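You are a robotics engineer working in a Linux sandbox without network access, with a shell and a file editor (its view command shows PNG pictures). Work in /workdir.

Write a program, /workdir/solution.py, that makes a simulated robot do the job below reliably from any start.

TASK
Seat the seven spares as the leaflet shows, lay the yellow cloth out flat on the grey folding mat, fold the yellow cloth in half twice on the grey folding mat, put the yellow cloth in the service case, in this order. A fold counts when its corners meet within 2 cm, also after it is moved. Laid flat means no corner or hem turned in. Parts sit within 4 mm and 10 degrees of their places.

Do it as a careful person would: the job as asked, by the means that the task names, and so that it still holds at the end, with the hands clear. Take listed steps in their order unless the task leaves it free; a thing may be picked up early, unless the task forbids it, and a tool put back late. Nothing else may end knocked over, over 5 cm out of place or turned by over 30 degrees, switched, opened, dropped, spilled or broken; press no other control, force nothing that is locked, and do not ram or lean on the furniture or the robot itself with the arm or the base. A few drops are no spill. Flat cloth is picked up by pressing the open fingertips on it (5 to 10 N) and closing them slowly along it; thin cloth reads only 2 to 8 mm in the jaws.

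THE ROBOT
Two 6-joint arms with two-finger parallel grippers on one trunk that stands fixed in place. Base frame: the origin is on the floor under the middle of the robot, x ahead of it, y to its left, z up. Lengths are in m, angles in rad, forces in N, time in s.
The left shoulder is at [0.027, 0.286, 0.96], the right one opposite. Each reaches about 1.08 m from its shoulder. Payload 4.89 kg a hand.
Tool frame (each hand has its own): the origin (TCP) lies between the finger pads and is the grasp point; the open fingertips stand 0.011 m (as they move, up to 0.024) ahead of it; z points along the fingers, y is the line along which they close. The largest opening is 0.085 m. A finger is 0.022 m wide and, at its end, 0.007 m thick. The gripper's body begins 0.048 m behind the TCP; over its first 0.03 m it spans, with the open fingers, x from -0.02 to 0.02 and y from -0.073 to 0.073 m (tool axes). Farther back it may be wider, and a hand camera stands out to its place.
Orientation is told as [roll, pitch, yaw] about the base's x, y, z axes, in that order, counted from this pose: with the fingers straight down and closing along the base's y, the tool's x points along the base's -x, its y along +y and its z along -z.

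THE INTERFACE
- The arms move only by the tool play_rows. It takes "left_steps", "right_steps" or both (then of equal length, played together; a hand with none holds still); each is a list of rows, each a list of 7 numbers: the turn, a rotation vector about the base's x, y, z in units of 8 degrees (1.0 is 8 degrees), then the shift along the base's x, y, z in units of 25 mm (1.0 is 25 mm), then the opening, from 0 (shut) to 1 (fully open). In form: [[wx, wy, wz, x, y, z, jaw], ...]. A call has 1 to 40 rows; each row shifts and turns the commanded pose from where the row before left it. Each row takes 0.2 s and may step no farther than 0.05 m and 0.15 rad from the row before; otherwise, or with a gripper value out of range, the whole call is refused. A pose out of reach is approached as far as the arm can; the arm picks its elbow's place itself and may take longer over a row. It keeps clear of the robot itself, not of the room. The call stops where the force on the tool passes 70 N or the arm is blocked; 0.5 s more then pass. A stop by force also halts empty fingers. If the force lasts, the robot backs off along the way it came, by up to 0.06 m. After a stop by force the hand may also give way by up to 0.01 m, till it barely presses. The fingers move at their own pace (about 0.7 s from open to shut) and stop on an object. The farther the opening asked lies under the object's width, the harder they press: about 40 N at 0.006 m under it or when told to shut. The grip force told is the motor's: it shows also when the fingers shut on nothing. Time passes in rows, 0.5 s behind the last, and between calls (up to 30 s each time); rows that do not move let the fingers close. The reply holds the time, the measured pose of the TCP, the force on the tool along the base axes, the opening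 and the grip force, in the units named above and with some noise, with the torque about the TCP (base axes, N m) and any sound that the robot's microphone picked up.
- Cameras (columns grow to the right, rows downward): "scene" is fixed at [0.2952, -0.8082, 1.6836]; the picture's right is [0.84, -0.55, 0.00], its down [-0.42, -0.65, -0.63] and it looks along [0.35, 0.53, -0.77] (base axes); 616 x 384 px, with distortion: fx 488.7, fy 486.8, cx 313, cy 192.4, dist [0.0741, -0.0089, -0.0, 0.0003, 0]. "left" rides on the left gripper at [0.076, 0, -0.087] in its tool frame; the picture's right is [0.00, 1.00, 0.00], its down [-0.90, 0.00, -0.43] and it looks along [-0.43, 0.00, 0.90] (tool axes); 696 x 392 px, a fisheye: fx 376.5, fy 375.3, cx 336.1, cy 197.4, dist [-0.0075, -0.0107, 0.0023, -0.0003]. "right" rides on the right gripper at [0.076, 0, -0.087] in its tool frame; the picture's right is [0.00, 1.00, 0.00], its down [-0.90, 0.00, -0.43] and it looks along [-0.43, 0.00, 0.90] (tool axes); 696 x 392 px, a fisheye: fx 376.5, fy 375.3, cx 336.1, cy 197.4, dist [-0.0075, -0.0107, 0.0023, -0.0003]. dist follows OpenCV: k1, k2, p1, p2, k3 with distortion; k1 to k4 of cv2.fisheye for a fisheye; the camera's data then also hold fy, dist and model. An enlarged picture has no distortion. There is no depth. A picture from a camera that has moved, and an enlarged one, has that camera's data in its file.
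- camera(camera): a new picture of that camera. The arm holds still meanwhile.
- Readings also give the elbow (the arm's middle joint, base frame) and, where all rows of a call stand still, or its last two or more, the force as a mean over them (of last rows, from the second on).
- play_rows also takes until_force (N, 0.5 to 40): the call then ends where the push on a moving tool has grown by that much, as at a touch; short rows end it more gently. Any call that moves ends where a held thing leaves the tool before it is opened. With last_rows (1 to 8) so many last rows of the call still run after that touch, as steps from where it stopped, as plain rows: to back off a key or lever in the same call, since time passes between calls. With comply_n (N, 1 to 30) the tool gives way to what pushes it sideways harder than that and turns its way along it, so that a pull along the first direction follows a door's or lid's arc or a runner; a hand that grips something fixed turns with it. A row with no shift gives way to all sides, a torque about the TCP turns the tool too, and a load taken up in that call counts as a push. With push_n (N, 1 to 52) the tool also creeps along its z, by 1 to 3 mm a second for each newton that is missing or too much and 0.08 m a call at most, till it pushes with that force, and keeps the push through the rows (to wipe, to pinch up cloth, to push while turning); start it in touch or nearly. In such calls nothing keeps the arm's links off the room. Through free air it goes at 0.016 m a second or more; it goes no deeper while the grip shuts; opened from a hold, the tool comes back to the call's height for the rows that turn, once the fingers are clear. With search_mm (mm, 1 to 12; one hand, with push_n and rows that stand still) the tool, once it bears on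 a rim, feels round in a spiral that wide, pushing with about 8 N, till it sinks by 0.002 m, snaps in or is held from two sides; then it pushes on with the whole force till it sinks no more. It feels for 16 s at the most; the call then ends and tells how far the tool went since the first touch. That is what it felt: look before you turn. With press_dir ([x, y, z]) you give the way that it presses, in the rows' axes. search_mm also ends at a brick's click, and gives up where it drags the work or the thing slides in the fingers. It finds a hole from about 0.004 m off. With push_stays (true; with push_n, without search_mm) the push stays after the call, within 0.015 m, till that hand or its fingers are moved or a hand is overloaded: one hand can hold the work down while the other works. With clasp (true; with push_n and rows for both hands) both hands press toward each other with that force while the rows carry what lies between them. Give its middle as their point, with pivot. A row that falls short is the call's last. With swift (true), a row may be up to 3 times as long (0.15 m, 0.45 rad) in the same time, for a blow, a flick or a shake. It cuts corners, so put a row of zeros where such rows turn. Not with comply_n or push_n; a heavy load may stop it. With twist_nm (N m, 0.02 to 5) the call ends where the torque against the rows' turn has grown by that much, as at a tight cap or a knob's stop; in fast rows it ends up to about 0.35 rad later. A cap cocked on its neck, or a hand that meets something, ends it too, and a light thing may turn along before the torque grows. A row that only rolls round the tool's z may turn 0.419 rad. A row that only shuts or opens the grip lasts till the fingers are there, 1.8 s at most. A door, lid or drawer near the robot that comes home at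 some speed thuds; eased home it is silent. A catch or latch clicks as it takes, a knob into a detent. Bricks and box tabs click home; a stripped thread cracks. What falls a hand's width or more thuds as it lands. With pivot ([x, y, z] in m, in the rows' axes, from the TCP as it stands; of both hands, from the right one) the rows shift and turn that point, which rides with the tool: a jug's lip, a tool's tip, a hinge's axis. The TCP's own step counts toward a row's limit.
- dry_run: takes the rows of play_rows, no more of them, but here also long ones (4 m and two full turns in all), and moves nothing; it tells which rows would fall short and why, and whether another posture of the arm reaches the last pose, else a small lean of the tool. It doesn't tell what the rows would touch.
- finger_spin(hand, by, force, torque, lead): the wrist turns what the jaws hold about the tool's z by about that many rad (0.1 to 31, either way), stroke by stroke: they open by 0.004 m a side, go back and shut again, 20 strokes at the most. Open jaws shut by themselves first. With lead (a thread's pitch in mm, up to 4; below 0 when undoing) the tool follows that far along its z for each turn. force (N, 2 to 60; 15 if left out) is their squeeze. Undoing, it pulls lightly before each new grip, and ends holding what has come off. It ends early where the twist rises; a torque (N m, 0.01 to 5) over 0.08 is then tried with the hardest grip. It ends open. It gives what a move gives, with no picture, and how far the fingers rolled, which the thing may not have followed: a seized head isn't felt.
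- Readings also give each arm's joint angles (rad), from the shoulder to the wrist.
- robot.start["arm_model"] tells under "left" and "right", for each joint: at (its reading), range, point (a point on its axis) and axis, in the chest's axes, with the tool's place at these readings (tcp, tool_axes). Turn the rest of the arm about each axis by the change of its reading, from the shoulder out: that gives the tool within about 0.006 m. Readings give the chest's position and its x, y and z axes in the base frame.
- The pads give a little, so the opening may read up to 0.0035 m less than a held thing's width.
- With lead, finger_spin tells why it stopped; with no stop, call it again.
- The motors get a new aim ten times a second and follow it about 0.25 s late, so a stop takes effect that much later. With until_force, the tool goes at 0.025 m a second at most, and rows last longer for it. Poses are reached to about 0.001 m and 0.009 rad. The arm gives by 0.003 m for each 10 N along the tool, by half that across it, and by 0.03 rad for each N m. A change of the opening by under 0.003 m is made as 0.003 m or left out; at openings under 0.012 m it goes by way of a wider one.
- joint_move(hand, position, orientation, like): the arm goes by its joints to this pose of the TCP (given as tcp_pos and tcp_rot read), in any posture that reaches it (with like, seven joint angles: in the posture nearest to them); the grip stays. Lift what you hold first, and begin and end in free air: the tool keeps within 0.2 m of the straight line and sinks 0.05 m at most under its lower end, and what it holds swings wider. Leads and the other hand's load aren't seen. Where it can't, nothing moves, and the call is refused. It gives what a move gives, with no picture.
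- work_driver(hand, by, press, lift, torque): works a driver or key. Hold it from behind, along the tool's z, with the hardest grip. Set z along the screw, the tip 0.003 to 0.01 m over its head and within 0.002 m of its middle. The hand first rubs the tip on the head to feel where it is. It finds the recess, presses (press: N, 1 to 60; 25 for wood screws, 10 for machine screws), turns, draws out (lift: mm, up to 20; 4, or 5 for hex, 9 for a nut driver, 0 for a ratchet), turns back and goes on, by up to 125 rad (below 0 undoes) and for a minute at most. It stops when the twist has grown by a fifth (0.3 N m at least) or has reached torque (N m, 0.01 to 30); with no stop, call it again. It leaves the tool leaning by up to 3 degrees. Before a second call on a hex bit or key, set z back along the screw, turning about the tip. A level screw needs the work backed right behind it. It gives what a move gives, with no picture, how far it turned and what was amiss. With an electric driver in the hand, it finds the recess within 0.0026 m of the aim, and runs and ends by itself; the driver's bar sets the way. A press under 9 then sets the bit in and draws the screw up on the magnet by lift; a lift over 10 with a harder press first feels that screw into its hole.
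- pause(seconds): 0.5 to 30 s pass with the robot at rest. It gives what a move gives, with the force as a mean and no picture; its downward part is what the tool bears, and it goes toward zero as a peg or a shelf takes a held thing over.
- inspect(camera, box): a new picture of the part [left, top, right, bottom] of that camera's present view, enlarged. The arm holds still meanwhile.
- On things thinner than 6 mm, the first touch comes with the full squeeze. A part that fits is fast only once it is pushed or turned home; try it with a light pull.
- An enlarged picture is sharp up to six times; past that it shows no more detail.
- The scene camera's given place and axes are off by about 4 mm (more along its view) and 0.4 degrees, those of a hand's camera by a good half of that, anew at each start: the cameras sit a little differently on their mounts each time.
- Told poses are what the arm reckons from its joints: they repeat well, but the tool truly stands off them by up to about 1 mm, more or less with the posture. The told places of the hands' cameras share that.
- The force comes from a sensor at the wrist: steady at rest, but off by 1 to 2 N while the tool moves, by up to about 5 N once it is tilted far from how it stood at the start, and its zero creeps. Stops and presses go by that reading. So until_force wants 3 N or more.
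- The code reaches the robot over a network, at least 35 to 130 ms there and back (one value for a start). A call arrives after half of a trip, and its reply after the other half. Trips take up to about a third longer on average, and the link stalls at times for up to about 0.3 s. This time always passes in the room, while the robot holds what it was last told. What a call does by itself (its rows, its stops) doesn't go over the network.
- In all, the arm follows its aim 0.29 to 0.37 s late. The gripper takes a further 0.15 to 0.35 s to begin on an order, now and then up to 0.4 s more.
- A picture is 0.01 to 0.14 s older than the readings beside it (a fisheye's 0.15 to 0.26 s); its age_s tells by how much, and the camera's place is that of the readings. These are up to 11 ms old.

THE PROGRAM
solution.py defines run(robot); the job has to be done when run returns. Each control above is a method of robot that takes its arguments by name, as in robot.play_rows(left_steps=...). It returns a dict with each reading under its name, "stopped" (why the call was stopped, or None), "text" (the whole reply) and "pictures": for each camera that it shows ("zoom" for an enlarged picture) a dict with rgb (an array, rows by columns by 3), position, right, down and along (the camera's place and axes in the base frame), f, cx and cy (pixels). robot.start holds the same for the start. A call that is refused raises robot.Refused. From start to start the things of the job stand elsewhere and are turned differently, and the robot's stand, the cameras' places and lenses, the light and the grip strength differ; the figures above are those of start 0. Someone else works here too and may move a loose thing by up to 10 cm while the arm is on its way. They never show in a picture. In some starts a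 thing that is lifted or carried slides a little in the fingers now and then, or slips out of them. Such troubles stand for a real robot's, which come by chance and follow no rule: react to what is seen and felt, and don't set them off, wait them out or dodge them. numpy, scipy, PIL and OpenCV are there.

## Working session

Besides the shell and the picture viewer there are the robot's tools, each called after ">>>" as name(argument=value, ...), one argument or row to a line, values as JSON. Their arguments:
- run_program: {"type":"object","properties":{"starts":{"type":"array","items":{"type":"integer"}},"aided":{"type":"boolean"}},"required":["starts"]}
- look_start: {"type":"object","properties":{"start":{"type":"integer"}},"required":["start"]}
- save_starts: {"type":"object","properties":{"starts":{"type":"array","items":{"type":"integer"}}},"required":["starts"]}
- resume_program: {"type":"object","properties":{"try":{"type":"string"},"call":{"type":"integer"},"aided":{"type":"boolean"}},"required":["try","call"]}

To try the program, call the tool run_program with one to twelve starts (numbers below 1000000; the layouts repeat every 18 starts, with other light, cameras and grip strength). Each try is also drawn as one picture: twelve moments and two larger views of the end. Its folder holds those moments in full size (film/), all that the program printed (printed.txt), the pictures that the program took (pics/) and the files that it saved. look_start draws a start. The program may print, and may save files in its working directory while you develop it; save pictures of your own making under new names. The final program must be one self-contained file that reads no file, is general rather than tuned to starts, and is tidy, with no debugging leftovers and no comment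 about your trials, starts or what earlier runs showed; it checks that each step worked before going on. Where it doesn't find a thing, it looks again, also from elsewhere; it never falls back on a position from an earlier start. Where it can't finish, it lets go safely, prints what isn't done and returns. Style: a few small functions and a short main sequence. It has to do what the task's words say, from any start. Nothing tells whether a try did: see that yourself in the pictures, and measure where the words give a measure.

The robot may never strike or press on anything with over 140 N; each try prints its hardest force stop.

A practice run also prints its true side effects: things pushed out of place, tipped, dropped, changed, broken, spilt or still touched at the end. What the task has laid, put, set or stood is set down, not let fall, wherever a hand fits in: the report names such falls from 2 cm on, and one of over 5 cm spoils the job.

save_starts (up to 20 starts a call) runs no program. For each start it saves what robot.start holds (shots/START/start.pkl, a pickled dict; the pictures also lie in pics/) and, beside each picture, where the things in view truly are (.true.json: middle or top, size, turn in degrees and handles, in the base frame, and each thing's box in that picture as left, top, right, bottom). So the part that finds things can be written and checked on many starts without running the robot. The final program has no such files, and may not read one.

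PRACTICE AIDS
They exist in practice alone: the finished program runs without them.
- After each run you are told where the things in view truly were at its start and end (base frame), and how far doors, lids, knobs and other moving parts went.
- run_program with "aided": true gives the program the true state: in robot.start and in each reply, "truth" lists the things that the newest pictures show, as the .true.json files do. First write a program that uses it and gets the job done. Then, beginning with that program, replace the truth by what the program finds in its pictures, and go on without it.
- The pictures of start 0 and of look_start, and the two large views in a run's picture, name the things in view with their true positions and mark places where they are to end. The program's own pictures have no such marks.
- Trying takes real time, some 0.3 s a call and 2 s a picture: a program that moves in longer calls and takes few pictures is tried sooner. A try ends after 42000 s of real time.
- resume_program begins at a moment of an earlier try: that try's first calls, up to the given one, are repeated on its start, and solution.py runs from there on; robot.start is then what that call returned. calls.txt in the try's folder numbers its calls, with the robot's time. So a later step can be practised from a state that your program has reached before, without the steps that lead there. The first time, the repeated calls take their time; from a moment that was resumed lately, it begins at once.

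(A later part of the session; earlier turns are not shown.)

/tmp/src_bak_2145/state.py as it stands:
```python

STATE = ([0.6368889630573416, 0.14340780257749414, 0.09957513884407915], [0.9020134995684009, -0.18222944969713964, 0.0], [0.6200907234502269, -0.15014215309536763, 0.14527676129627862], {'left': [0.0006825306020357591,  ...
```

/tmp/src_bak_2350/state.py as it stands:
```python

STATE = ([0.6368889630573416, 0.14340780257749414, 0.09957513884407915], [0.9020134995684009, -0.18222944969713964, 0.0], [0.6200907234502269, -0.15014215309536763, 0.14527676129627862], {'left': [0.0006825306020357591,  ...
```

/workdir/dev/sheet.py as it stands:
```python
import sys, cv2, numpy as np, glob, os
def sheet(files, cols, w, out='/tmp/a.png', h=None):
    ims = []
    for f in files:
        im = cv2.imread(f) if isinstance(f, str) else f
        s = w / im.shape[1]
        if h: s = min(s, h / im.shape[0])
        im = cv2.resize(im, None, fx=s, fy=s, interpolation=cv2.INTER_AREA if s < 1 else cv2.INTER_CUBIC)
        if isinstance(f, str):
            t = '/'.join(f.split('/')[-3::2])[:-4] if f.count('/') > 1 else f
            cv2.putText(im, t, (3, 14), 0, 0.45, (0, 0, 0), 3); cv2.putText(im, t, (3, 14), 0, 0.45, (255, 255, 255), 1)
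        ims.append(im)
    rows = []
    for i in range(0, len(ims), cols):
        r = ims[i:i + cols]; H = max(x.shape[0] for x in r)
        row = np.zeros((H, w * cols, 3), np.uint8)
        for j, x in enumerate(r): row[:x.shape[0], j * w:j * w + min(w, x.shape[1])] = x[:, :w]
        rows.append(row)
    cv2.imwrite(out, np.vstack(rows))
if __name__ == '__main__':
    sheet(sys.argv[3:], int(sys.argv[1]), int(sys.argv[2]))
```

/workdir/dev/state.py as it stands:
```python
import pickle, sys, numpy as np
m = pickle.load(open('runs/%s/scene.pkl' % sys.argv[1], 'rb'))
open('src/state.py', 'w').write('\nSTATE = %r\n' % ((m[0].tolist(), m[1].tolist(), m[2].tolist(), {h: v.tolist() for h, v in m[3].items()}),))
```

```bash
cd /workdir; cat src/c_spares.py | sed -n 1,460p; cat src/m_spares.py
```

```text
# ---------------------------------------------------------------- finding the mat, the case and the spares

# Per spare, in m: radius, height, width between the pads, height of the fingertips over its foot.
SPARES = {'filter': (0.012, 0.049, 0.024, 0.027), 'grease': (0.020, 0.045, 0.040, 0.024),
          'oil': (0.015, 0.085, 0.030, 0.030), 'shock': (0.010, 0.061, 0.016, 0.034),
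          'relay': (0.019, 0.044, 0.028, 0.024), 'cup': (0.015, 0.043, 0.014, 0.026)}
# Its bands from foot to top, in mm: from, to, radius, colour.
BANDS = {'filter': [(0, 8, 12, 'black'), (8, 41, 11.5, 'amber'), (41, 49, 12, 'black')],
         'grease': [(0, 34, 19.7, 'white'), (34, 45, 20, 'black')],
         'oil': [(0, 20, 15, 'white'), (20, 46, 15, 'red'), (46, 55, 13, 'white'), (61, 70, 8.4, 'red')],
         'shock': [(0, 28, 8, 'black'), (33, 45, 8, 'black'), (55, 61, 6, 'white')],
         'relay': [(0, 7, 14, 'black'), (7, 44, 13.5, 'orange')],
         'cup': [(0, 26, 13.5, 'blue'), (26, 38, 8.3, 'brown')]}
LOOKS = {
    ('filter', 'upright'): [(45, circle(12), 'edge', 2), (49, circle(7), 'dark', 1), (25, circle(9), 'green', -1),
                            (49, circle(17), 'dark', -0.4), (49, circle(4), 'pale', -1)],
    ('grease', 'upright'): [(40, circle(20), 'edge', 1.5), (45, circle(16), 'grey', 1), (45, circle(4), 'pale', 0.5),
                            (20, circle(16), 'green', -1), (45, circle(16), 'pale', -0.7)],
    ('oil', 'upright'): [(48, circle(15), 'edge', 1), (67, circle(8.4), 'edge', 1), (70, circle(6), 'red', 1),
                         (53, circle(12.5), 'pale', 0.6), (20, circle(11), 'green', -1)],
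    ('shock', 'upright'): [(58, circle(6), 'edge', 2), (61, circle(3.5), 'pale', 1), (61, circle(9), 'pale', -0.7),
                           (20, circle(5), 'green', -1), (20, circle(6), 'brown', -1), (20, circle(6), 'blue', -1)],
    ('relay', 'upright'): [(43, box(13.4, 13.4), 'edge', 2), (44, box(10, 10), 'orange', 1),
                           (22, circle(10), 'green', -1), (30, circle(28), 'orange', -0.4)],
    ('cup', 'upright'): [(19, circle(14), 'edge', 1), (43, circle(4.3), 'edge', 0.5), (19, circle(12), 'blue', 1.2),
                         (37, circle(5), 'blue', -0.6), (37, circle(5), 'green', -1)],
    ('grease', 'inverted'): [(42, circle(19.7), 'edge', 2), (45, circle(15), 'pale', 1), (45, circle(5), 'dark', -1)],
    ('relay', 'inverted'): [(42, box(14, 14), 'edge', 2), (44, box(10, 10), 'dark', 1), (44, box(18, 18), 'dark', -1)]}


def lying_looks(name):
    """Marks of a spare on its side, about its middle, with its top toward +x."""
    axis, middle = max(band[2] for band in BANDS[name]), SPARES[name][1] * 500
    marks = []
    for a, b, r, colour in BANDS[name]:
        a, b, top = a - middle, b - middle, axis + 0.95 * r
        sides = [np.vstack([stroke((a, y), (b, y)) for y in (-out, out)]) for out in (r, r + 5)]
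        ends = np.vstack([stroke((x, -0.6 * r), (x, 0.6 * r)) for x in (a, b)])
        marks += [(top if name == 'relay' else axis, sides[0], 'edge', (b - a) / 25), (top, ends, 'edge', 0.7),
                  (top, box(0.35 * (b - a), 0.55 * r, (a + b) / 2), colour, 1), (axis, sides[1], colour, -0.4)]
    return marks


LOOKS.update({(name, 'lying'): lying_looks(name) for name in SPARES})
LOOKS['cup', 'lying'][0] = (14, stroke((-19, -14), (-19, 14)), 'blue', 1)
LOOKS['cup', 'lying'] += [(14, box(17, 18, -8), 'blue', -1)]
LOOKS['grease', 'lying'] += [(38, box(3, 14, 17), 'white', -1), (38, box(14, 12, -6), 'white', 1)]
# The leaflet's order, with each pocket's place on the case (mm) and its outline.
POCKETS = [('filter', (122.5, -62), circle(13.4)), ('grease', (119.5, 0), circle(21.4)),
           ('oil', (122.5, 62), circle(16.4)), ('shock', (64.5, -24), circle(9.4)),
           ('relay', (64.5, 23), box(15.4, 15.4)), ('cup', (66.5, -69), circle(16.4)), ('cup', (66.5, 69), circle(16.4))]
FOAM = [(19, shape + np.r_[spot, 0, 0] / 1000, 'rim', 1) for _, spot, shape in POCKETS]
CASE = [(22, box(152, 96), 'edge', 2), (10, box(70, 70, -59), 'orange', 1),
        (19, stroke((94, -80), (94, 80)), 'dark', 1), (0, box(175, 119), 'orange', -1)]
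MAT = [(2, box(178, 178), 'edge', 1), (2, box(165, 165), 'grey', 1), (2, box(165, 165), 'green', -0.5),
       (0, box(190, 190), 'green', 0.5)]
LEAFLET = [(0, stroke((0, -210), (0, 210)), 'edge', 1), (10, stroke((4, -205), (4, 205)), 'pale', 1),
           (0, stroke((-12, -200), (-12, 200)), 'pale', -0.7), (0, stroke((-12, -200), (-12, 200)), 'green', 0.5),
           *[(10, stroke((4, y - 8), (4, y + 8)), 'pale', 0.2 if abs(y) < 210 else -0.3) for y in (-220, -200, 200, 220)]]
MAT_TOP, CASE_FLOOR, FOAM_TOP = TABLE + 0.002, TABLE + 0.004, TABLE + 0.019
Spare = namedtuple('Spare', 'name pose state floor sure', defaults=('upright', TABLE, True))


def search(arms, hand, marks, name, near=None):
    """Find a large thing from high up, from elsewhere if the first view does not show it."""
    side = 1 if hand == 'left' else -1
    for x, y in (0.42, 0.25), (0.6, 0.2), (0.5, 0.45), (0.55, 0.02):
        arms.go(hand, dict(p=[x, side * y, TABLE + 0.46], yaw=0))
        mid, reach = (np.array([x + 0.2, side * y]), 0.45) if near is None else (near, 0.2)
        score, pose = locate([arms.look(hand)], marks, mid, reach, 0.003, range(-30, 31, 3))
        log('   search', name, score, pose)  #D
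        if score > 0.6:
            return pose
    raise Unfinished(f'the {name} was not found')


def find_mat(arms):
    """Find the mat and calibrate the left camera on its corners."""
    mat = search(arms, 'left', MAT, 'folding mat')
    pics = [arms.view('left', np.r_[mat[:2], MAT_TOP], 0.27, height, yaw, back=0.06)
            for height, yaw in ((0.36, 0), (0.36, 90), (0.22, 90), (0.22, -90), (0.36, -90))]
    _, mat = locate(pics, MAT[:1], mat, 0.015, 0.001, mat[2] + np.arange(-3, 3.1, 0.5))
    corners = [((2, np.vstack([stroke((-15 * a, 0), (-70 * a, 0)), stroke((0, -15 * b), (0, -70 * b))]), 'edge', 1),
                0.1775 * np.array([a, b])) for a in (1, -1) for b in (1, -1)]
    arms.mount['left'], mat = calibrate(pics, corners, mat, 0.0004)
    log('   mat', mat, [t['top'] for t in arms.thing('mat')])  #D
    return mat


def pocket(k, case):
    return np.r_[placed(np.divide(POCKETS[k][1], 1000), case), case[2]]


def foam_view(arms, case, height=0.17, yaw=0):
    return arms.view('right', np.r_[placed([0.094, 0], case), FOAM_TOP], 0.12, height, yaw, back=0)


def sight_case(pic, case, filled=0):
    """The case's pose from its rim and empty pockets, or None if they are not about where they were."""
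    marks = FOAM[filled:] + [(24, box(152, 96), 'edge', 1)]
    score, rough = locate([pic], marks, case, 0.03, 0.0008, case[2] + np.arange(-6, 6.1, 1))
    _, pose = locate([pic], marks, rough, 0.003, 0.00025, rough[2] + np.arange(-1.2, 1.3, 0.2))
    log('   case', round(score, 2), pose)  #D
    return pose if score > 0.4 else None


def find_case(arms, filled=0, case=None):
    """The case's pose; it is searched for if it is not where it last stood."""
    for yaw in 0, -90, 90, 0:
        rough = search(arms, 'right', CASE, 'service case') if case is None else case
        pic = foam_view(arms, rough, yaw=yaw) if FOAM[filled:] else arms.view('right', np.r_[rough[:2], FOAM_TOP], 0.2, 0.32, yaw)
        case = sight_case(pic, rough, filled)
        if case is not None:
            return case
    raise Unfinished('the pockets of the case were not found')


def calibrate_on_case(arms, case):
    pics = [foam_view(arms, case, height, yaw) for height, yaw in ((0.14, 0), (0.14, -90), (0.28, -90), (0.28, 90), (0.14, 90))]
    landmarks = [((19, shape, 'rim', 1), np.divide(spot, 1000)) for _, spot, shape in POCKETS]
    arms.mount['right'], case = calibrate(pics, landmarks, case, 0.0002)
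    return case


def floor_at(places, scene):
    """The height of what a spare would lie on."""
    x, y = np.moveaxis(local(places, scene.case), -1, 0)
    in_case, on_mat = (abs(x) < 0.152) & (abs(y) < 0.096), abs(local(places, scene.mat)).max(-1) < 0.178
    return np.select([in_case & (x > 0.035), in_case, on_mat], [FOAM_TOP, CASE_FLOOR, MAT_TOP], TABLE)


def off_limits(places, scene):
    """Where no loose spare can be: the leaflet, which has pictures of them, and the pockets already filled."""
    x, y = np.moveaxis(local(places, scene.leaflet), -1, 0)
    filled = [norm(places - pocket(k, scene.case)[:2]) < 0.012 for k in range(scene.filled)]
    return np.any([(x > -0.008) & (abs(y) < 0.228 + np.clip(x, 0, 0.06)), *filled], 0)


def turns_of(name, state, step):
    return np.arange(0, 360 if state == 'lying' else 90 if name == 'relay' else 1, step)


def spot_spares(arms, scene, mid, names, fallen=False):
    """Likely places of the named spares, best first, from three views round mid; fallen also seeks toppled ones."""
    pics = [arms.view('right', np.r_[mid + [dx, dy], TABLE], 0.27, 0.38, yaw, 5)
            for dx, dy, yaw in ((0.04, 0.05, 55), (-0.04, 0, 0), (0.04, -0.02, -55))]
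    pickle.dump((pics, mid, scene.case, names, arms.truth), open('fs_%03d.pkl' % arms.n, 'wb'))  #D
    half, px = (0.27, 0.0015) if fallen else (0.36, 0.0012)
    places = grid(mid, half, px)
    floors = floor_at(places, scene)
    on_table = match(pics, [(0, circle(30), 'green', 1)], mid, half, px)[0] > 0.3
    free = (on_table | fallen & (floors > TABLE)) & ~off_limits(places, scene)
    scores = {name: np.max([match(pics, marks, mid, half, px, turns_of(*kind, 15), floor).max(0) * (abs(floors - floor) < 0.01)
                            for kind, marks in LOOKS.items() if kind[0] == name and (fallen or kind[1] == 'upright')
                            for floor in (TABLE, FOAM_TOP)[:1 + fallen]], 0) for name in set(names)}
    found, names = [], list(names)
    while names:
        name = max(names, key=lambda name: (scores[name] * free).max())
        best = np.unravel_index((scores[name] * free).argmax(), free.shape)
        log('   spare', name, scores[name][best].round(2), places[best])  #D
        if (scores[name] * free)[best] > (0.3 if fallen else 0.4):
            found.append(Spare(name, np.r_[places[best], 0]))
            free &= norm(places - places[best]) > 0.025
        names.remove(name)
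    return found


def filter_heading(pics, pose, floor):
    """Where a lying filter's top points: only at its foot a groove dims the end of the yellow paper."""
    strip = placed(np.dstack(np.meshgrid(np.arange(-0.021, 0.021, 0.0001), np.linspace(-0.003, 0.003, 20))), pose)
    vote = 0
    for pic in pics:
        yellow = np.nan_to_num(sample(pic, strip, floor + 0.0235).mean(0) @ [1, 0, -1])
        paper = yellow[yellow >= 0.3 * np.median(yellow)]
        vote += paper[-10:-2].mean() / paper[-30:-15].mean() - paper[2:10].mean() / paper[15:30].mean()
    log('   filter vote', vote)  #D
    return pose[2] + 180 * (vote < 0)


def examine(arms, scene, name, at):
    """The named spare near a point, exactly, from two close views; None if it is not there."""
    for _ in range(2):
        pics = [arms.view('right', np.r_[at[:2], TABLE + 0.03], 0.075, 0.17, yaw, back=0) for yaw in (-50, 50)]
        under = float(floor_at(at[:2], scene))
        fits = [(*locate(pics, marks, at, 0.03, 0.001, turns_of(*kind, 10), floor), kind, floor) for kind, marks in LOOKS.items()
                for floor in {under, min(under, CASE_FLOOR) if kind[1] == 'upright' else under}]
        score, pose, kind, floor = max(fits, key=lambda fit: fit[0] + 0.12 * (fit[2][0] == name))
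        log('   examine', arms.n, name, pose, floor, ['%s %s %.2f' % (*f[2], f[0]) for f in sorted(fits, key=lambda f: -f[0])[:3]], [((t['centre'][:2] - pose[:2]) * 1000, t['tilt']) for t in arms.thing(name) if norm(t['centre'][:2] - pose[:2]) < 0.04])  #D
        if kind[0] != name or score < 0.4 or off_limits(pose[:2], scene):
            return None
        if norm(pose[:2] - at[:2]) < 0.015 and floor_at(pose[:2], scene) == under:
            break
        at = pose
    turns = pose[2] + np.arange(-7.5, 7.6, 1.5) if len(turns_of(*kind, 10)) > 1 else (0,)
    _, pose = locate(pics, LOOKS[kind], pose, 0.002, 0.00025, turns, floor)
    if kind[1] != 'upright': pickle.dump((pics, name, kind, pose, floor, arms.truth), open('ex_%03d.pkl' % arms.n, 'wb'))  #D
    if kind == ('filter', 'lying'):
        pose[2] = filter_heading(pics, pose, floor)
    return Spare(name, pose, kind[1], floor, score > 0.55 or floor == TABLE)


def tries_at(at, failures):
    return sum(norm(at[:2] - failure[:2]) < 0.008 for failure in failures)


def find_spare(arms, scene, name, guesses, failures):
    """A spare at a guessed place or wherever it has got to, but not where three attempts have failed."""
    areas = [guess[:2] for guess in guesses[:1]]
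    areas += list(placed([[0.03, -0.23], [0.03, 0.1], [0.03, -0.5], [0.28, -0.3], [0.03, 0.4]], scene.case))
    wider = (spare.pose for mid in areas for spare in spot_spares(arms, scene, mid, [name] * 4, fallen=True))
    for at in chain(guesses, wider):
        spare = tries_at(at, failures) < 3 and examine(arms, scene, name, at)
        if spare and tries_at(spare.pose, failures) < 3:
            return spare
    raise Unfinished(f'the {name} was not found')


# ---------------------------------------------------------------- seating the spares

DROP = []  #D
def grip_height(name, floor):
    return floor + SPARES[name][3] + tip_ahead(SPARES[name][2])


def obstacles(scene):
    """Points (x, y, z) on the case's walls, the leaflet and the other spares."""
    walls = [np.linspace((x, -0.094), (x, 0.094), 40) for x in (-0.15, 0.035, 0.15)]
    walls += [np.linspace((-0.15, y), (0.15, y), 60) for y in (-0.094, 0.094)]
    points = [(*at, TABLE + 0.024) for at in placed(np.vstack(walls), scene.case)]
    points += [(*placed([0.36 * z, y], scene.leaflet), TABLE + z) for z in (0.03, 0.08, 0.14) for y in np.linspace(-0.22, 0.22, 45)]
    seated = [Spare(POCKETS[k][0], pocket(k, scene.case), floor=CASE_FLOOR) for k in range(scene.filled)]
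    for name, pose, _, floor, _ in scene.loose + seated:
        radius, height = SPARES[name][:2]
        for r, z in (radius, min(height, 0.024 if name == 'cup' else 0.058)), (0.008, height):
            points += [(*pose[:2] + r * along(a), floor + z) for a in range(0, 360, 20)]
    return np.array(points)


def clearance(at, yaw, opening, tips, scene):
    """The least room round the open hand with its fingertips at height tips, up to 2 cm."""
    points = obstacles(scene)
    points = points[points[:, 2] > tips]
    x, y = abs(local(points, np.r_[at[:2], yaw])).T
    up = points[:, 2] - tips
    out = np.minimum(0.073, opening / 2 + np.interp(up, [0, 0.02, 0.04, 0.06], [0.008, 0.011, 0.026, 0.05]))
    return np.maximum(x - np.interp(up, [0.025, 0.04], [0.012, 0.02]), y - out).min(initial=0.02)


def best_yaw(spare, gap, scene):
    """The hand's yaw with the most room round a standing spare."""
    _, _, width, tips = SPARES[spare.name]
    yaws = wrap(spare.pose[2], 90) + np.array([-90, 0, 90]) if spare.name == 'relay' else np.arange(-90, 91, 10)
    return max(yaws[abs(yaws) < 105],
               key=lambda yaw: clearance(spare.pose, yaw, width + gap, spare.floor + tips - 0.003, scene) - 2e-5 * abs(yaw))


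def holds(arms, name):
    return abs(arms.width('right') - SPARES[name][2]) < 0.0045


def let_go(arms, gap=0.01):
    arms.go('right', dict(w=min(OPEN, arms.width('right') + gap)))
    arms.go('right', dict(by=[0, 0, 0.09]), step=0.02)


def lower(arms, at, z, **goal):
    """Lower the right hand until it feels something; gives how far over z that is."""
    arms.go('right', dict(p=[*at, z - 0.011], **goal), step=0.002, until_force=4)
    return arms.pos('right')[2] - z


def pick(arms, spare, scene):
    """Grip a standing spare, checking on the way down that it is still there; tells whether it is in the hand."""
    name, pose, _, floor, _ = spare
    _, height, width, _ = SPARES[name]
    arms.go('right', dict(p=[*pose[:2], TABLE + 0.15], yaw=best_yaw(spare, 0.018, scene), w=width + 0.018),
            dict(p=[*pose[:2], floor + min(height, 0.055) + 0.03]), step=0.03)
    pic = arms.look('right', np.r_[pose[:2], floor + 0.04], 0.04)
    still_there, _ = locate([pic], LOOKS[name, 'upright'], pose, 0.004, 0.0004, (pose[2],), floor)
    log('   still %.2f' % still_there)  #D
    if still_there > 0.15 and arms.go('right', dict(p=[*pose[:2], grip_height(name, floor)]), step=0.005, until_force=5):
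        arms.go('right', dict(w=width - 0.012))
        arms.say('grip', 'right')  #D
        if holds(arms, name):
            return True
    let_go(arms)
    return False


def carry(arms, to, yaw, scene, radius, below):
    """Carry a spare that ends below under the hand over a point, as low as may be; tells whether it is still held."""
    start, points, width = arms.pos('right')[:2], obstacles(scene), arms.width('right')

    def needed(via):
        path = np.vstack([np.linspace(start, via, 40), np.linspace(via, to, 40)])
        gap = norm(points[:, None, :2] - path).min(1)
        return max([TABLE + 0.024 + below, *points[gap < radius + 0.006, 2] + below,
                    *points[gap < width / 2 + 0.03, 2] + tip_ahead(width)]) + 0.012

    via = min([(start + to) / 2 + r * along(a) for r in (0, 0.04, 0.08) for a in range(90, 271, 45)], key=needed)
    z = needed(via)
    log('   carry foot %.3f' % (z - below - TABLE), via - (start + to) / 2)  #D
    for goal in dict(p=[*start, z]), dict(p=[*via, z], yaw=yaw), dict(p=[*to, z]):
        if not arms.go('right', goal, step=0.022) and arms.reading['stopped'] or arms.width('right') < arms.jaw['right'] + 0.004:
            arms.say('LOST', 'right')  #D
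            return False
        if DROP and scene.filled not in DROP and np.random.default_rng(arms.n + int(start[0] * 1e5)).random() < (0.3 if goal['p'][0] == start[0] else 1):  #D
            DROP.append(scene.filled); arms.go('right', dict(by=[*(to - via) * 0.6 * (arms.n % 3 > 0) * ('yaw' in goal), 0.005], tilt=(25, 10))); arms.go('right', dict(w=0.07)); arms.go('right', dict(by=[0, 0, 0.03], tilt=(0, 0))); return False  #D
    return True


def load(arms):
    """The force and torque on the right hand, at rest."""
    readings = [arms.robot.pause(seconds=0.5) for _ in range(2)]
    arms.n += 2  #D
    return np.mean([[r['right_mean force'], r['right_wrist_torque']] for r in readings], 0)


def insert(arms, name, at):
    """Lower the held spare into its pocket. Where it lands on the rim, the wrist's torque tells on which side."""
    z = grip_height(name, CASE_FLOOR)
    spots = at + np.array([r * along(a) for r, n in ((0, 1), (0.0017, 6), (0.0034, 12)) for a in np.arange(n) * 360 / n])
    odds = -norm(spots - at) / 0.002
    for _ in range(5):
        spot = spots[odds.argmax()]
        arms.go('right', dict(p=[*spot, z + 0.024]), step=0.015)
        free = load(arms)
        high = lower(arms, spot, z)
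        arms.say('down %.1f' % (high * 1000), 'right')  #D
        if high > 0.003 and holds(arms, name):
            arms.move({'right': {}, 'n': 6}, push_n=7, push_stays=True)
            force, torque = load(arms) - free
            contact = (np.array([-torque[1], torque[0]]) - (z - CASE_FLOOR) * force[:2]) / max(force[2], 5)
            arms.say('push %.1f' % ((arms.pos('right')[2] - z) * 1000), 'right'); log('     lever', contact * 1000)  #D
            if name == 'filter' or norm(contact) < 0.004:
                arms.move({'right': {}, 'n': 6}, push_n=25)
                arms.say('firm %.1f' % ((arms.pos('right')[2] - z) * 1000), 'right')  #D
            odds -= 10 * (norm(spots - spot) < 0.001) + (spots - spot) @ contact / (norm(spots - spot) + 0.001) / 0.005
        if not holds(arms, name) or arms.pos('right')[2] - z < 0.0095:
            return holds(arms, name)
    return False


def press_home(arms, name, at):
    """Press a spare to the floor of its pocket with the shut fingers; tells whether its top ends at the right height."""
    z = CASE_FLOOR + SPARES[name][1] + tip_ahead(0)
    arms.go('right', dict(p=[*at, z + 0.035], w=0), dict(p=[*at, z + 0.016]), step=0.015)
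    high = lower(arms, at, z)
    for force in 20, 35, 50:
        arms.say('top %.1f' % (high * 1000), 'right')  #D
        if high > 0.0015:
            arms.move({'right': {}, 'n': 8}, push_n=force)
            arms.go('right', dict(p=[*at, z + high + 0.003]))
            high = lower(arms, at, z)
        else: break  #D
    arms.go('right', dict(by=[0, 0, 0.06]), step=0.02)
    return -0.008 < high < 0.003


def seat(arms, spare, scene):
    """Bring a standing spare into the next pocket; tells whether it sits. If it will not go in, it is put back."""
    name, target = spare.name, pocket(scene.filled, scene.case)
    if norm(spare.pose[:2] - target[:2]) < 0.003 and spare.floor == CASE_FLOOR:
        return press_home(arms, name, target[:2])
    if not pick(arms, spare, scene):
        return False
    home_yaw, yaw = arms.angles('right')[0], best_yaw(Spare(name, target, floor=CASE_FLOOR), 0.01, scene)
    size = SPARES[name][0], grip_height(name, 0)
    inserted = carry(arms, target[:2], yaw, scene, *size) and insert(arms, name, target[:2])
    if not inserted and holds(arms, name) and carry(arms, spare.pose[:2], home_yaw, scene, *size):
        lower(arms, spare.pose[:2], grip_height(name, spare.floor))
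    let_go(arms)
    return inserted and press_home(arms, name, target[:2])


def fetch(arms, spare, scene, bench, tries):
    """Lay a fallen spare along the bench, a free spot of the mat; tells whether the grip found it."""
    name, pose, state, floor, _ = spare
    height, across = SPARES[name][1], max(band[2] for band in BANDS[name]) / 500
    tips = floor + (0.003 if state == 'lying' else height - 0.018)
    grips = [(placed([x * height, 0], pose), 0, across + 0.014) for x in (0, -0.2, 0.2, -0.45, 0.45)]
    if height < 0.07:
        length = height if state == 'lying' else across
        grips[3:3] = [(placed([0, y], pose), 90, length + 0.014) for y in (0, -0.008, 0.008)]
    grips.sort(key=lambda grip: -min(0.002, clearance(grip[0], pose[2] + grip[1], grip[2], tips + 0.003, scene)))
    at, turn, opening = grips[2 * tries]
    arms.go('right', dict(p=[*at, TABLE + 0.15], yaw=wrap(pose[2] + turn + 25, 180) - 25, w=opening), dict(p=[*at, tips + 0.06]))
    arms.go('right', dict(p=[*at, tips + tip_ahead(opening - 0.02)]), step=0.004, until_force=5)
    z = arms.pos('right')[2] - floor
    arms.go('right', dict(w=0))
    arms.say('fetch', 'right')  #D
    gripped = arms.width('right') > 0.006
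    if gripped and carry(arms, bench[:2], bench[2] + turn, scene, height / 2 + norm(at - pose[:2]), z):
        arms.go('right', dict(p=[*bench[:2], MAT_TOP + z + 0.02]), step=0.02)
        lower(arms, bench[:2], MAT_TOP + z)
    let_go(arms, 0.016)
    return gripped


def roll_over(arms, spare, yaw):
    """Turn a spare on the bench by a quarter turn: an inverted one onto its side, a lying one onto its foot."""
    name, pose, state, _, _ = spare
    radius, height, _, _ = SPARES[name]
    if state == 'lying':
        yaw, ahead, before, after = 35 + wrap(pose[2] - 35), 0.034 - height / 2, max(0.026, radius + 0.008), 0.034
    else:
        ahead, before, after = 0.012, 0.036, radius + 0.012
    at = placed([ahead, 0], np.r_[pose[:2], yaw])
    arms.go('right', dict(p=[*at, TABLE + 0.12], yaw=yaw, w=2 * radius + 0.02), dict(tilt=(-50, 0)),
            dict(p=[*at, MAT_TOP + before + 0.04], tilt=(-50, 0)))
    arms.go('right', dict(p=[*at, MAT_TOP + before], tilt=(-50, 0)), step=0.004, until_force=5)
    arms.go('right', dict(w=0))
    arms.say('roll', 'right')  #D
    arms.go('right', dict(by=[0, 0, 0.025]), dict(p=[*at, MAT_TOP + after + 0.018], tilt=(40, 0)), step=0.015)
    lower(arms, at, MAT_TOP + after, tilt=(40, 0))
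    arms.say('rolled', 'right')  #D
    let_go(arms, 0.03)
    arms.go('right', dict(p=[*at, TABLE + 0.15]))


def seat_next(arms, scene):
    """Seat the leaflet's next spare; if it has fallen over, it is first stood up on the mat."""
    names = [name for name, _, _ in POCKETS[scene.filled:]]
    bench = placed([-0.07, -0.055], scene.mat)
    bench = np.r_[bench, heading(bench - ARM_ROOT['right'][:2]) - 95]
    guesses, failures, stale = [], [], all(other.name != names[0] for other in scene.loose)
    for attempt in range(18):
        if stale:
            scene.loose, stale = spot_spares(arms, scene, placed([0.03, -0.23], scene.case), names), False
        spare = find_spare(arms, scene, names[0], guesses + [other.pose for other in scene.loose if other.name == names[0]], failures)
        scene.loose = [other for other in scene.loose if norm(other.pose[:2] - spare.pose[:2]) > 0.02]
        period = 180 if spare.state == 'lying' else 90 if spare.name == 'relay' else 1
        if spare.state == 'upright':
            sits = seat(arms, spare, scene)
            log('SEAT', scene.filled, spare.name, attempt, sits)  #D
            guesses, stale, scene.filled = [arms.pos('right')], True, scene.filled + sits
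            scene.case = find_case(arms, scene.filled, scene.case)
            if sits:
                return
            failures += [spare.pose] * (1 if spare.sure else 2)
            continue
        if norm(spare.pose[:2] - bench[:2]) < 0.04 and abs(wrap(spare.pose[2] - bench[2], period)) < 11:
            roll_over(arms, spare, bench[2])
        elif not fetch(arms, spare, scene, bench, tries_at(spare.pose, failures)):
            failures += [spare.pose] * (1 if spare.sure else 2)
        guesses = [arms.pos('right')]
    raise Unfinished(f'the {names[0]} could not be seated')


def survey(arms):
    """Find the mat, the leaflet and the case, and calibrate both hand cameras on them."""
    arms.move({hand: dict(by=[0, 0, TABLE + 0.46 - arms.pos(hand)[2]]) for hand in HANDS})
    arms.park('right')
    mat = find_mat(arms)
    arms.park('left')
    case = calibrate_on_case(arms, find_case(arms))
    leaflet = search(arms, 'right', LEAFLET, 'leaflet', placed([0.36, 0.03], case))
    return SimpleNamespace(mat=mat, leaflet=leaflet, case=case, loose=[], filled=0)


def run(robot):
    arms = Arms(robot)
    try:
        scene = survey(arms)
        
        while scene.filled < len(POCKETS):
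            seat_next(arms, scene)
    except Unfinished as e:
        print('not done:', e)
    except Exception:  #D
        import traceback; log(traceback.format_exc()); print('BUG')  #D
    arms.say('end', 'right')  #D
```

```bash
cd /workdir; ls runs | tail -8; for r in 074 075 076; do echo == $r; cat runs/$r*/log.txt | grep -v "^   cloth\|side" | cut -c1-220; done; cat show.sh show2.sh; cat src/state.py
```

```text
072_start4
072_start5
072_start8
072_start9
073_start9
074_start9
075_start9
076_start9
== 074
VARIANT slide=0.028, over=0.008, slack=0.004
   GAPS [275, 272, 15, 17, 285, 262] 2d [275, 272, 11, 14, 285, 262] z [10. 10.  0.  0.] 0.51
START 5 256
   edge left [-2.8]
   snap 12 slid 0.5 [[0.68, -0.069, 0.757], [0.671, 0.19, 0.757], [0.671, 0.207, 0.743], [0.685, -0.064, 0.743]]
   snap 15 free 0.5 [[0.68, -0.068, 0.756], [0.672, 0.191, 0.754], [0.671, 0.207, 0.743], [0.685, -0.064, 0.743]]
   edge left [-4.4]
 19  282s(  47) ridge    left  p=[0.6828 0.0651 0.7673] a=[-180.   -0.   -0.] w=0.0019 F=[0.2 2.6 5.6] g=21
 20  284s(  50) held     left  p=[0.6889 0.0627 0.7829] a=[-180.   20.    0.] w=0.0019 F=[-0.7  0.7 -1.8] g=22
   snap 22 held 0.46 [[0.69, -0.059, 0.754], [0.686, 0.176, 0.75], [0.689, 0.183, 0.744], [0.693, -0.051, 0.743]]
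  STOPPED 25 stopped in row 11 (right hand): the held thing left the tool; the commanded pose is now the measured one
 25  294s(  84) ridge    right p=[0.5595 0.0652 0.7678] a=[0. 0. 0.] w=0.0201 F=[0.7 0.  1.3] g=0
 26  296s(  91) held     right p=[0.559  0.064  0.7841] a=[0. 0. 0.] w=0.0030 F=[ 0.9 -0.1  0.1] g=22
   snap 28 heldr 0.44 [[0.682, -0.059, 0.755], [0.682, 0.176, 0.751], [0.686, 0.182, 0.744], [0.689, -0.051, 0.743]]
 29  300s( 107) up       left  p=[0.6849 0.064  0.9177] a=[-180.   12.    0.] w=0.0019 F=[-0.5 -0.4 -1.1] g=22
 29  300s( 107) up       right p=[0.5557 0.0637 0.9172] a=[ 0. 12. -0.] w=0.0030 F=[ 0.9 -0.1 -0.8] g=22
 34  309s( 158) draped   left  p=[0.5491 0.0851 0.78  ] a=[-90.  12.  45.] w=0.0019 F=[1.4 0.7 1.4] g=22
 34  309s( 158) draped   right p=[ 0.5498 -0.0401  0.7796] a=[ 90.  12. -45.] w=0.0030 F=[1.  0.1 0.2] g=22
   GAPS [45, 2, 35, 18, 20, 35] 2d [42, 0, 35, 13, 13, 35] z [15.  0.  0.  2.] 0.28
FOLD2 41 325
== 075
VARIANT slide=0.024, bare=0.007, over=0.001, pitch=15, slack=0.002
   GAPS [275, 272, 15, 17, 285, 262] 2d [275, 272, 11, 14, 285, 262] z [10. 10.  0.  0.] 0.51
START 5 256
   edge left [-2.8]
   edge left [-2.]
bare 0.022000000000014532
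   snap 16 free 0.51 [[0.68, -0.073, 0.753], [0.672, 0.195, 0.753], [0.671, 0.207, 0.743], [0.685, -0.064, 0.743]]
   snap 20 on 0.51 [[0.68, -0.073, 0.753], [0.671, 0.195, 0.755], [0.671, 0.207, 0.743], [0.685, -0.064, 0.743]]
 22  291s(  93) held     left  p=[0.6755 0.0637 0.783 ] a=[-180.   15.    0.] w=0.0030 F=[-0.6  0.  -0.7] g=6
   snap 24 held 0.46 [[0.691, -0.055, 0.753], [0.689, 0.177, 0.752], [0.69, 0.187, 0.743], [0.69, -0.053, 0.743]]
  SHORT 25 right [0.5588 0.064  0.8176 0.0299 0.     0.     0.042 ] [0.5575 0.0507 0.911 ] [0.     0.1146 0.    ] ['right hand out of reach, approached as far as the arm can: row 11 (row 11: the arm would meet the other 
  SHORT 26 right [0.5588 0.064  0.7686 0.0299 0.     0.     0.042 ] [0.5573 0.0547 0.8712] [0.     0.1146 0.1146] ['right hand out of reach, approached as far as the arm can: row 3 (row 3: the arm would meet the other ar
 27  298s( 115) ridge    right p=[0.5571 0.0548 0.8633] a=[0. 0. 0.] w=0.0403 F=[0.3 0.3 0.2] g=0
  SHORT 28 right [0.5588 0.064  0.7845 0.0299 0.     0.     0.    ] [0.5578 0.0555 0.8551] [0.     0.1146 0.1146] ['right hand out of reach, approached as far as the arm can: row 1 (row 1: the arm would meet the other ar
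 28  300s( 120) held     right p=[0.5578 0.0555 0.8551] a=[0. 0. 0.] w=0.0000 F=[ 0.9 -0.5  0.2] g=16
 29  302s( 127) up       left  p=[0.6747 0.064  0.9174] a=[-180.   12.    0.] w=0.0030 F=[-0.7  0.3 -1.3] g=5
 29  302s( 127) up       right p=[0.5546 0.0643 0.918 ] a=[ 0. 12. -0.] w=0.0000 F=[ 0.9 -0.1 -0.2] g=16
 34  312s( 166) draped   left  p=[0.549  0.0796 0.7804] a=[-90.  12.  45.] w=0.0030 F=[1.2 0.1 1.5] g=6
 34  312s( 166) draped   right p=[ 0.5494 -0.0358  0.7797] a=[ 90.  12. -45.] w=0.0000 F=[ 0.2 -0.2  0.1] g=15
   GAPS [33, 41, 61, 8, 39, 27] 2d [32, 40, 61, 6, 38, 27] z [8. 0. 0. 2.] 0.24
FOLD2 41 327
== 076
VARIANT slide=0.024, bare=0.007, over=0.001, pitch=15, slack=0.002
   GAPS [275, 272, 15, 17, 285, 262] 2d [275, 272, 11, 14, 285, 262] z [10. 10.  0.  0.] 0.51
START 5 256
   edge left [-2.8]
   edge left [-1.6]
bare 0.022400000000011598
   snap 18 on 0.51 [[0.681, -0.074, 0.753], [0.671, 0.195, 0.756], [0.671, 0.207, 0.743], [0.685, -0.064, 0.743]]
 20  285s(  66) held     left  p=[0.6751 0.0647 0.7818] a=[-180.   15.    0.] w=0.0023 F=[-0.4 -0.6 -1.6] g=22
   snap 22 held 0.49 [[0.689, -0.057, 0.754], [0.68, 0.183, 0.753], [0.673, 0.204, 0.744], [0.686, -0.063, 0.743]]
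 25  300s( 125) ridge    right p=[0.5576 0.0631 0.7688] a=[ 0. 15.  0.] w=0.0034 F=[ 3.  -1.4  6.1] g=3
 26  302s( 136) held     right p=[0.5543 0.0646 0.782 ] a=[ 0. 15. -0.] w=0.0019 F=[ 5.  -0.3 -0.1] g=22
 27  305s( 146) up       left  p=[0.6762 0.0646 0.9182] a=[-180.   15.    0.] w=0.0023 F=[-4.9 -0.2 -1.3] g=22
 27  305s( 146) up       right p=[0.5554 0.0636 0.9176] a=[ 0. 15.  0.] w=0.0019 F=[ 5.7 -0.6 -0.7] g=22
 32  315s( 193) draped   left  p=[0.5493 0.0799 0.7797] a=[-90.  15.  45.] w=0.0023 F=[ 0.9 -2.4  1. ] g=22
 32  315s( 193) draped   right p=[ 0.5492 -0.0365  0.7799] a=[ 90.  15. -45.] w=0.0019 F=[1.  2.3 0. ] g=22
   snap 34 dr 0.34 [[0.688, 0.08, 0.753], [0.686, 0.079, 0.743], [0.747, -0.056, 0.745], [0.739, -0.081, 0.743]]
   snap 36 dr 0.34 [[0.688, 0.08, 0.753], [0.686, 0.079, 0.743], [0.747, -0.056, 0.745], [0.739, -0.081, 0.743]]
   GAPS [10, 25, 149, 170, 150, 169] 2d [3, 25, 149, 170, 150, 169] z [10.  0.  2.  0.] 0.35
FOLD2 42 332
#!/bin/bash
cd /workdir; R=$(ls -d runs/0* | tail -1); echo $R; cut -c1-${3:-180} $R/log.txt; python3 dev/sheet.py ${1:-4} ${2:-450} $(ls $R/sv_*.jpg)
#!/bin/bash
# show2.sh NRUNS COLS WIDTH [skip first k pictures]
cd /workdir; L=""
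for R in $(ls -d runs/0* | tail -$1); do echo $R; grep -v "^VARIANT\|^START\|   edge" $R/log.txt | tail -n +4 | cut -c1-170; L="$L $(ls $R/sv_*.jpg | tail -n +$((${4:-1}+1)))"; done
python3 dev/sheet.py $2 $3 $L

STATE = ([0.6866531170773605, 0.041881846471616364, 0.012319669728636837], [0.9038914260180028, -0.15132981313716415, -15.0], [0.6699036005957935, -0.25047555160529555, 0.023195389498954166], {'left': [5.81039431374718e-05, 0.0029928910628824043, 0.0011748388079190011, -0.0006241192521322807, -0.002043838320226403, -0.0023584536936723695], 'right': [-0.002978106303792793, -0.0008902733654344779, -0.00047824426013868177, 0.0014716552781416637, 0.00027101129806619985, 0.00317182246019736]})
```

```bash
cd /workdir; ls runs/075*/sv*.jpg runs/076*/sv*.jpg runs/074*/sv*.jpg; python3 dev/sheet.py 3 600 runs/075*/sv_020_on.jpg runs/075*/sv_024_held.jpg runs/076*/sv_018_on.jpg runs/076*/sv_022_held.jpg runs/074*/sv_022_held.jpg runs/074*/sv_028_heldr.jpg
```

```text
runs/074_start9/sv_005_left.jpg
runs/074_start9/sv_012_slid.jpg
runs/074_start9/sv_015_free.jpg
runs/074_start9/sv_022_held.jpg
runs/074_start9/sv_028_heldr.jpg
runs/074_start9/sv_031_up_s.jpg
runs/074_start9/sv_033_hang_s.jpg
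runs/074_start9/sv_035_draped_s.jpg
runs/074_start9/sv_041_left.jpg
runs/074_start9/sv_042_e_s.jpg
runs/075_start9/sv_005_left.jpg
runs/075_start9/sv_016_free.jpg
runs/075_start9/sv_020_on.jpg
runs/075_start9/sv_024_held.jpg
runs/075_start9/sv_031_up_s.jpg
runs/075_start9/sv_033_hang_s.jpg
runs/075_start9/sv_035_draped_s.jpg
runs/075_start9/sv_041_left.jpg
runs/075_start9/sv_042_e_s.jpg
runs/076_start9/sv_005_left.jpg
runs/076_start9/sv_018_on.jpg
runs/076_start9/sv_022_held.jpg
runs/076_start9/sv_029_up_s.jpg
runs/076_start9/sv_031_hang_s.jpg
runs/076_start9/sv_034_dr.jpg
runs/076_start9/sv_036_dr.jpg
runs/076_start9/sv_042_left.jpg
runs/076_start9/sv_043_e_s.jpg
```

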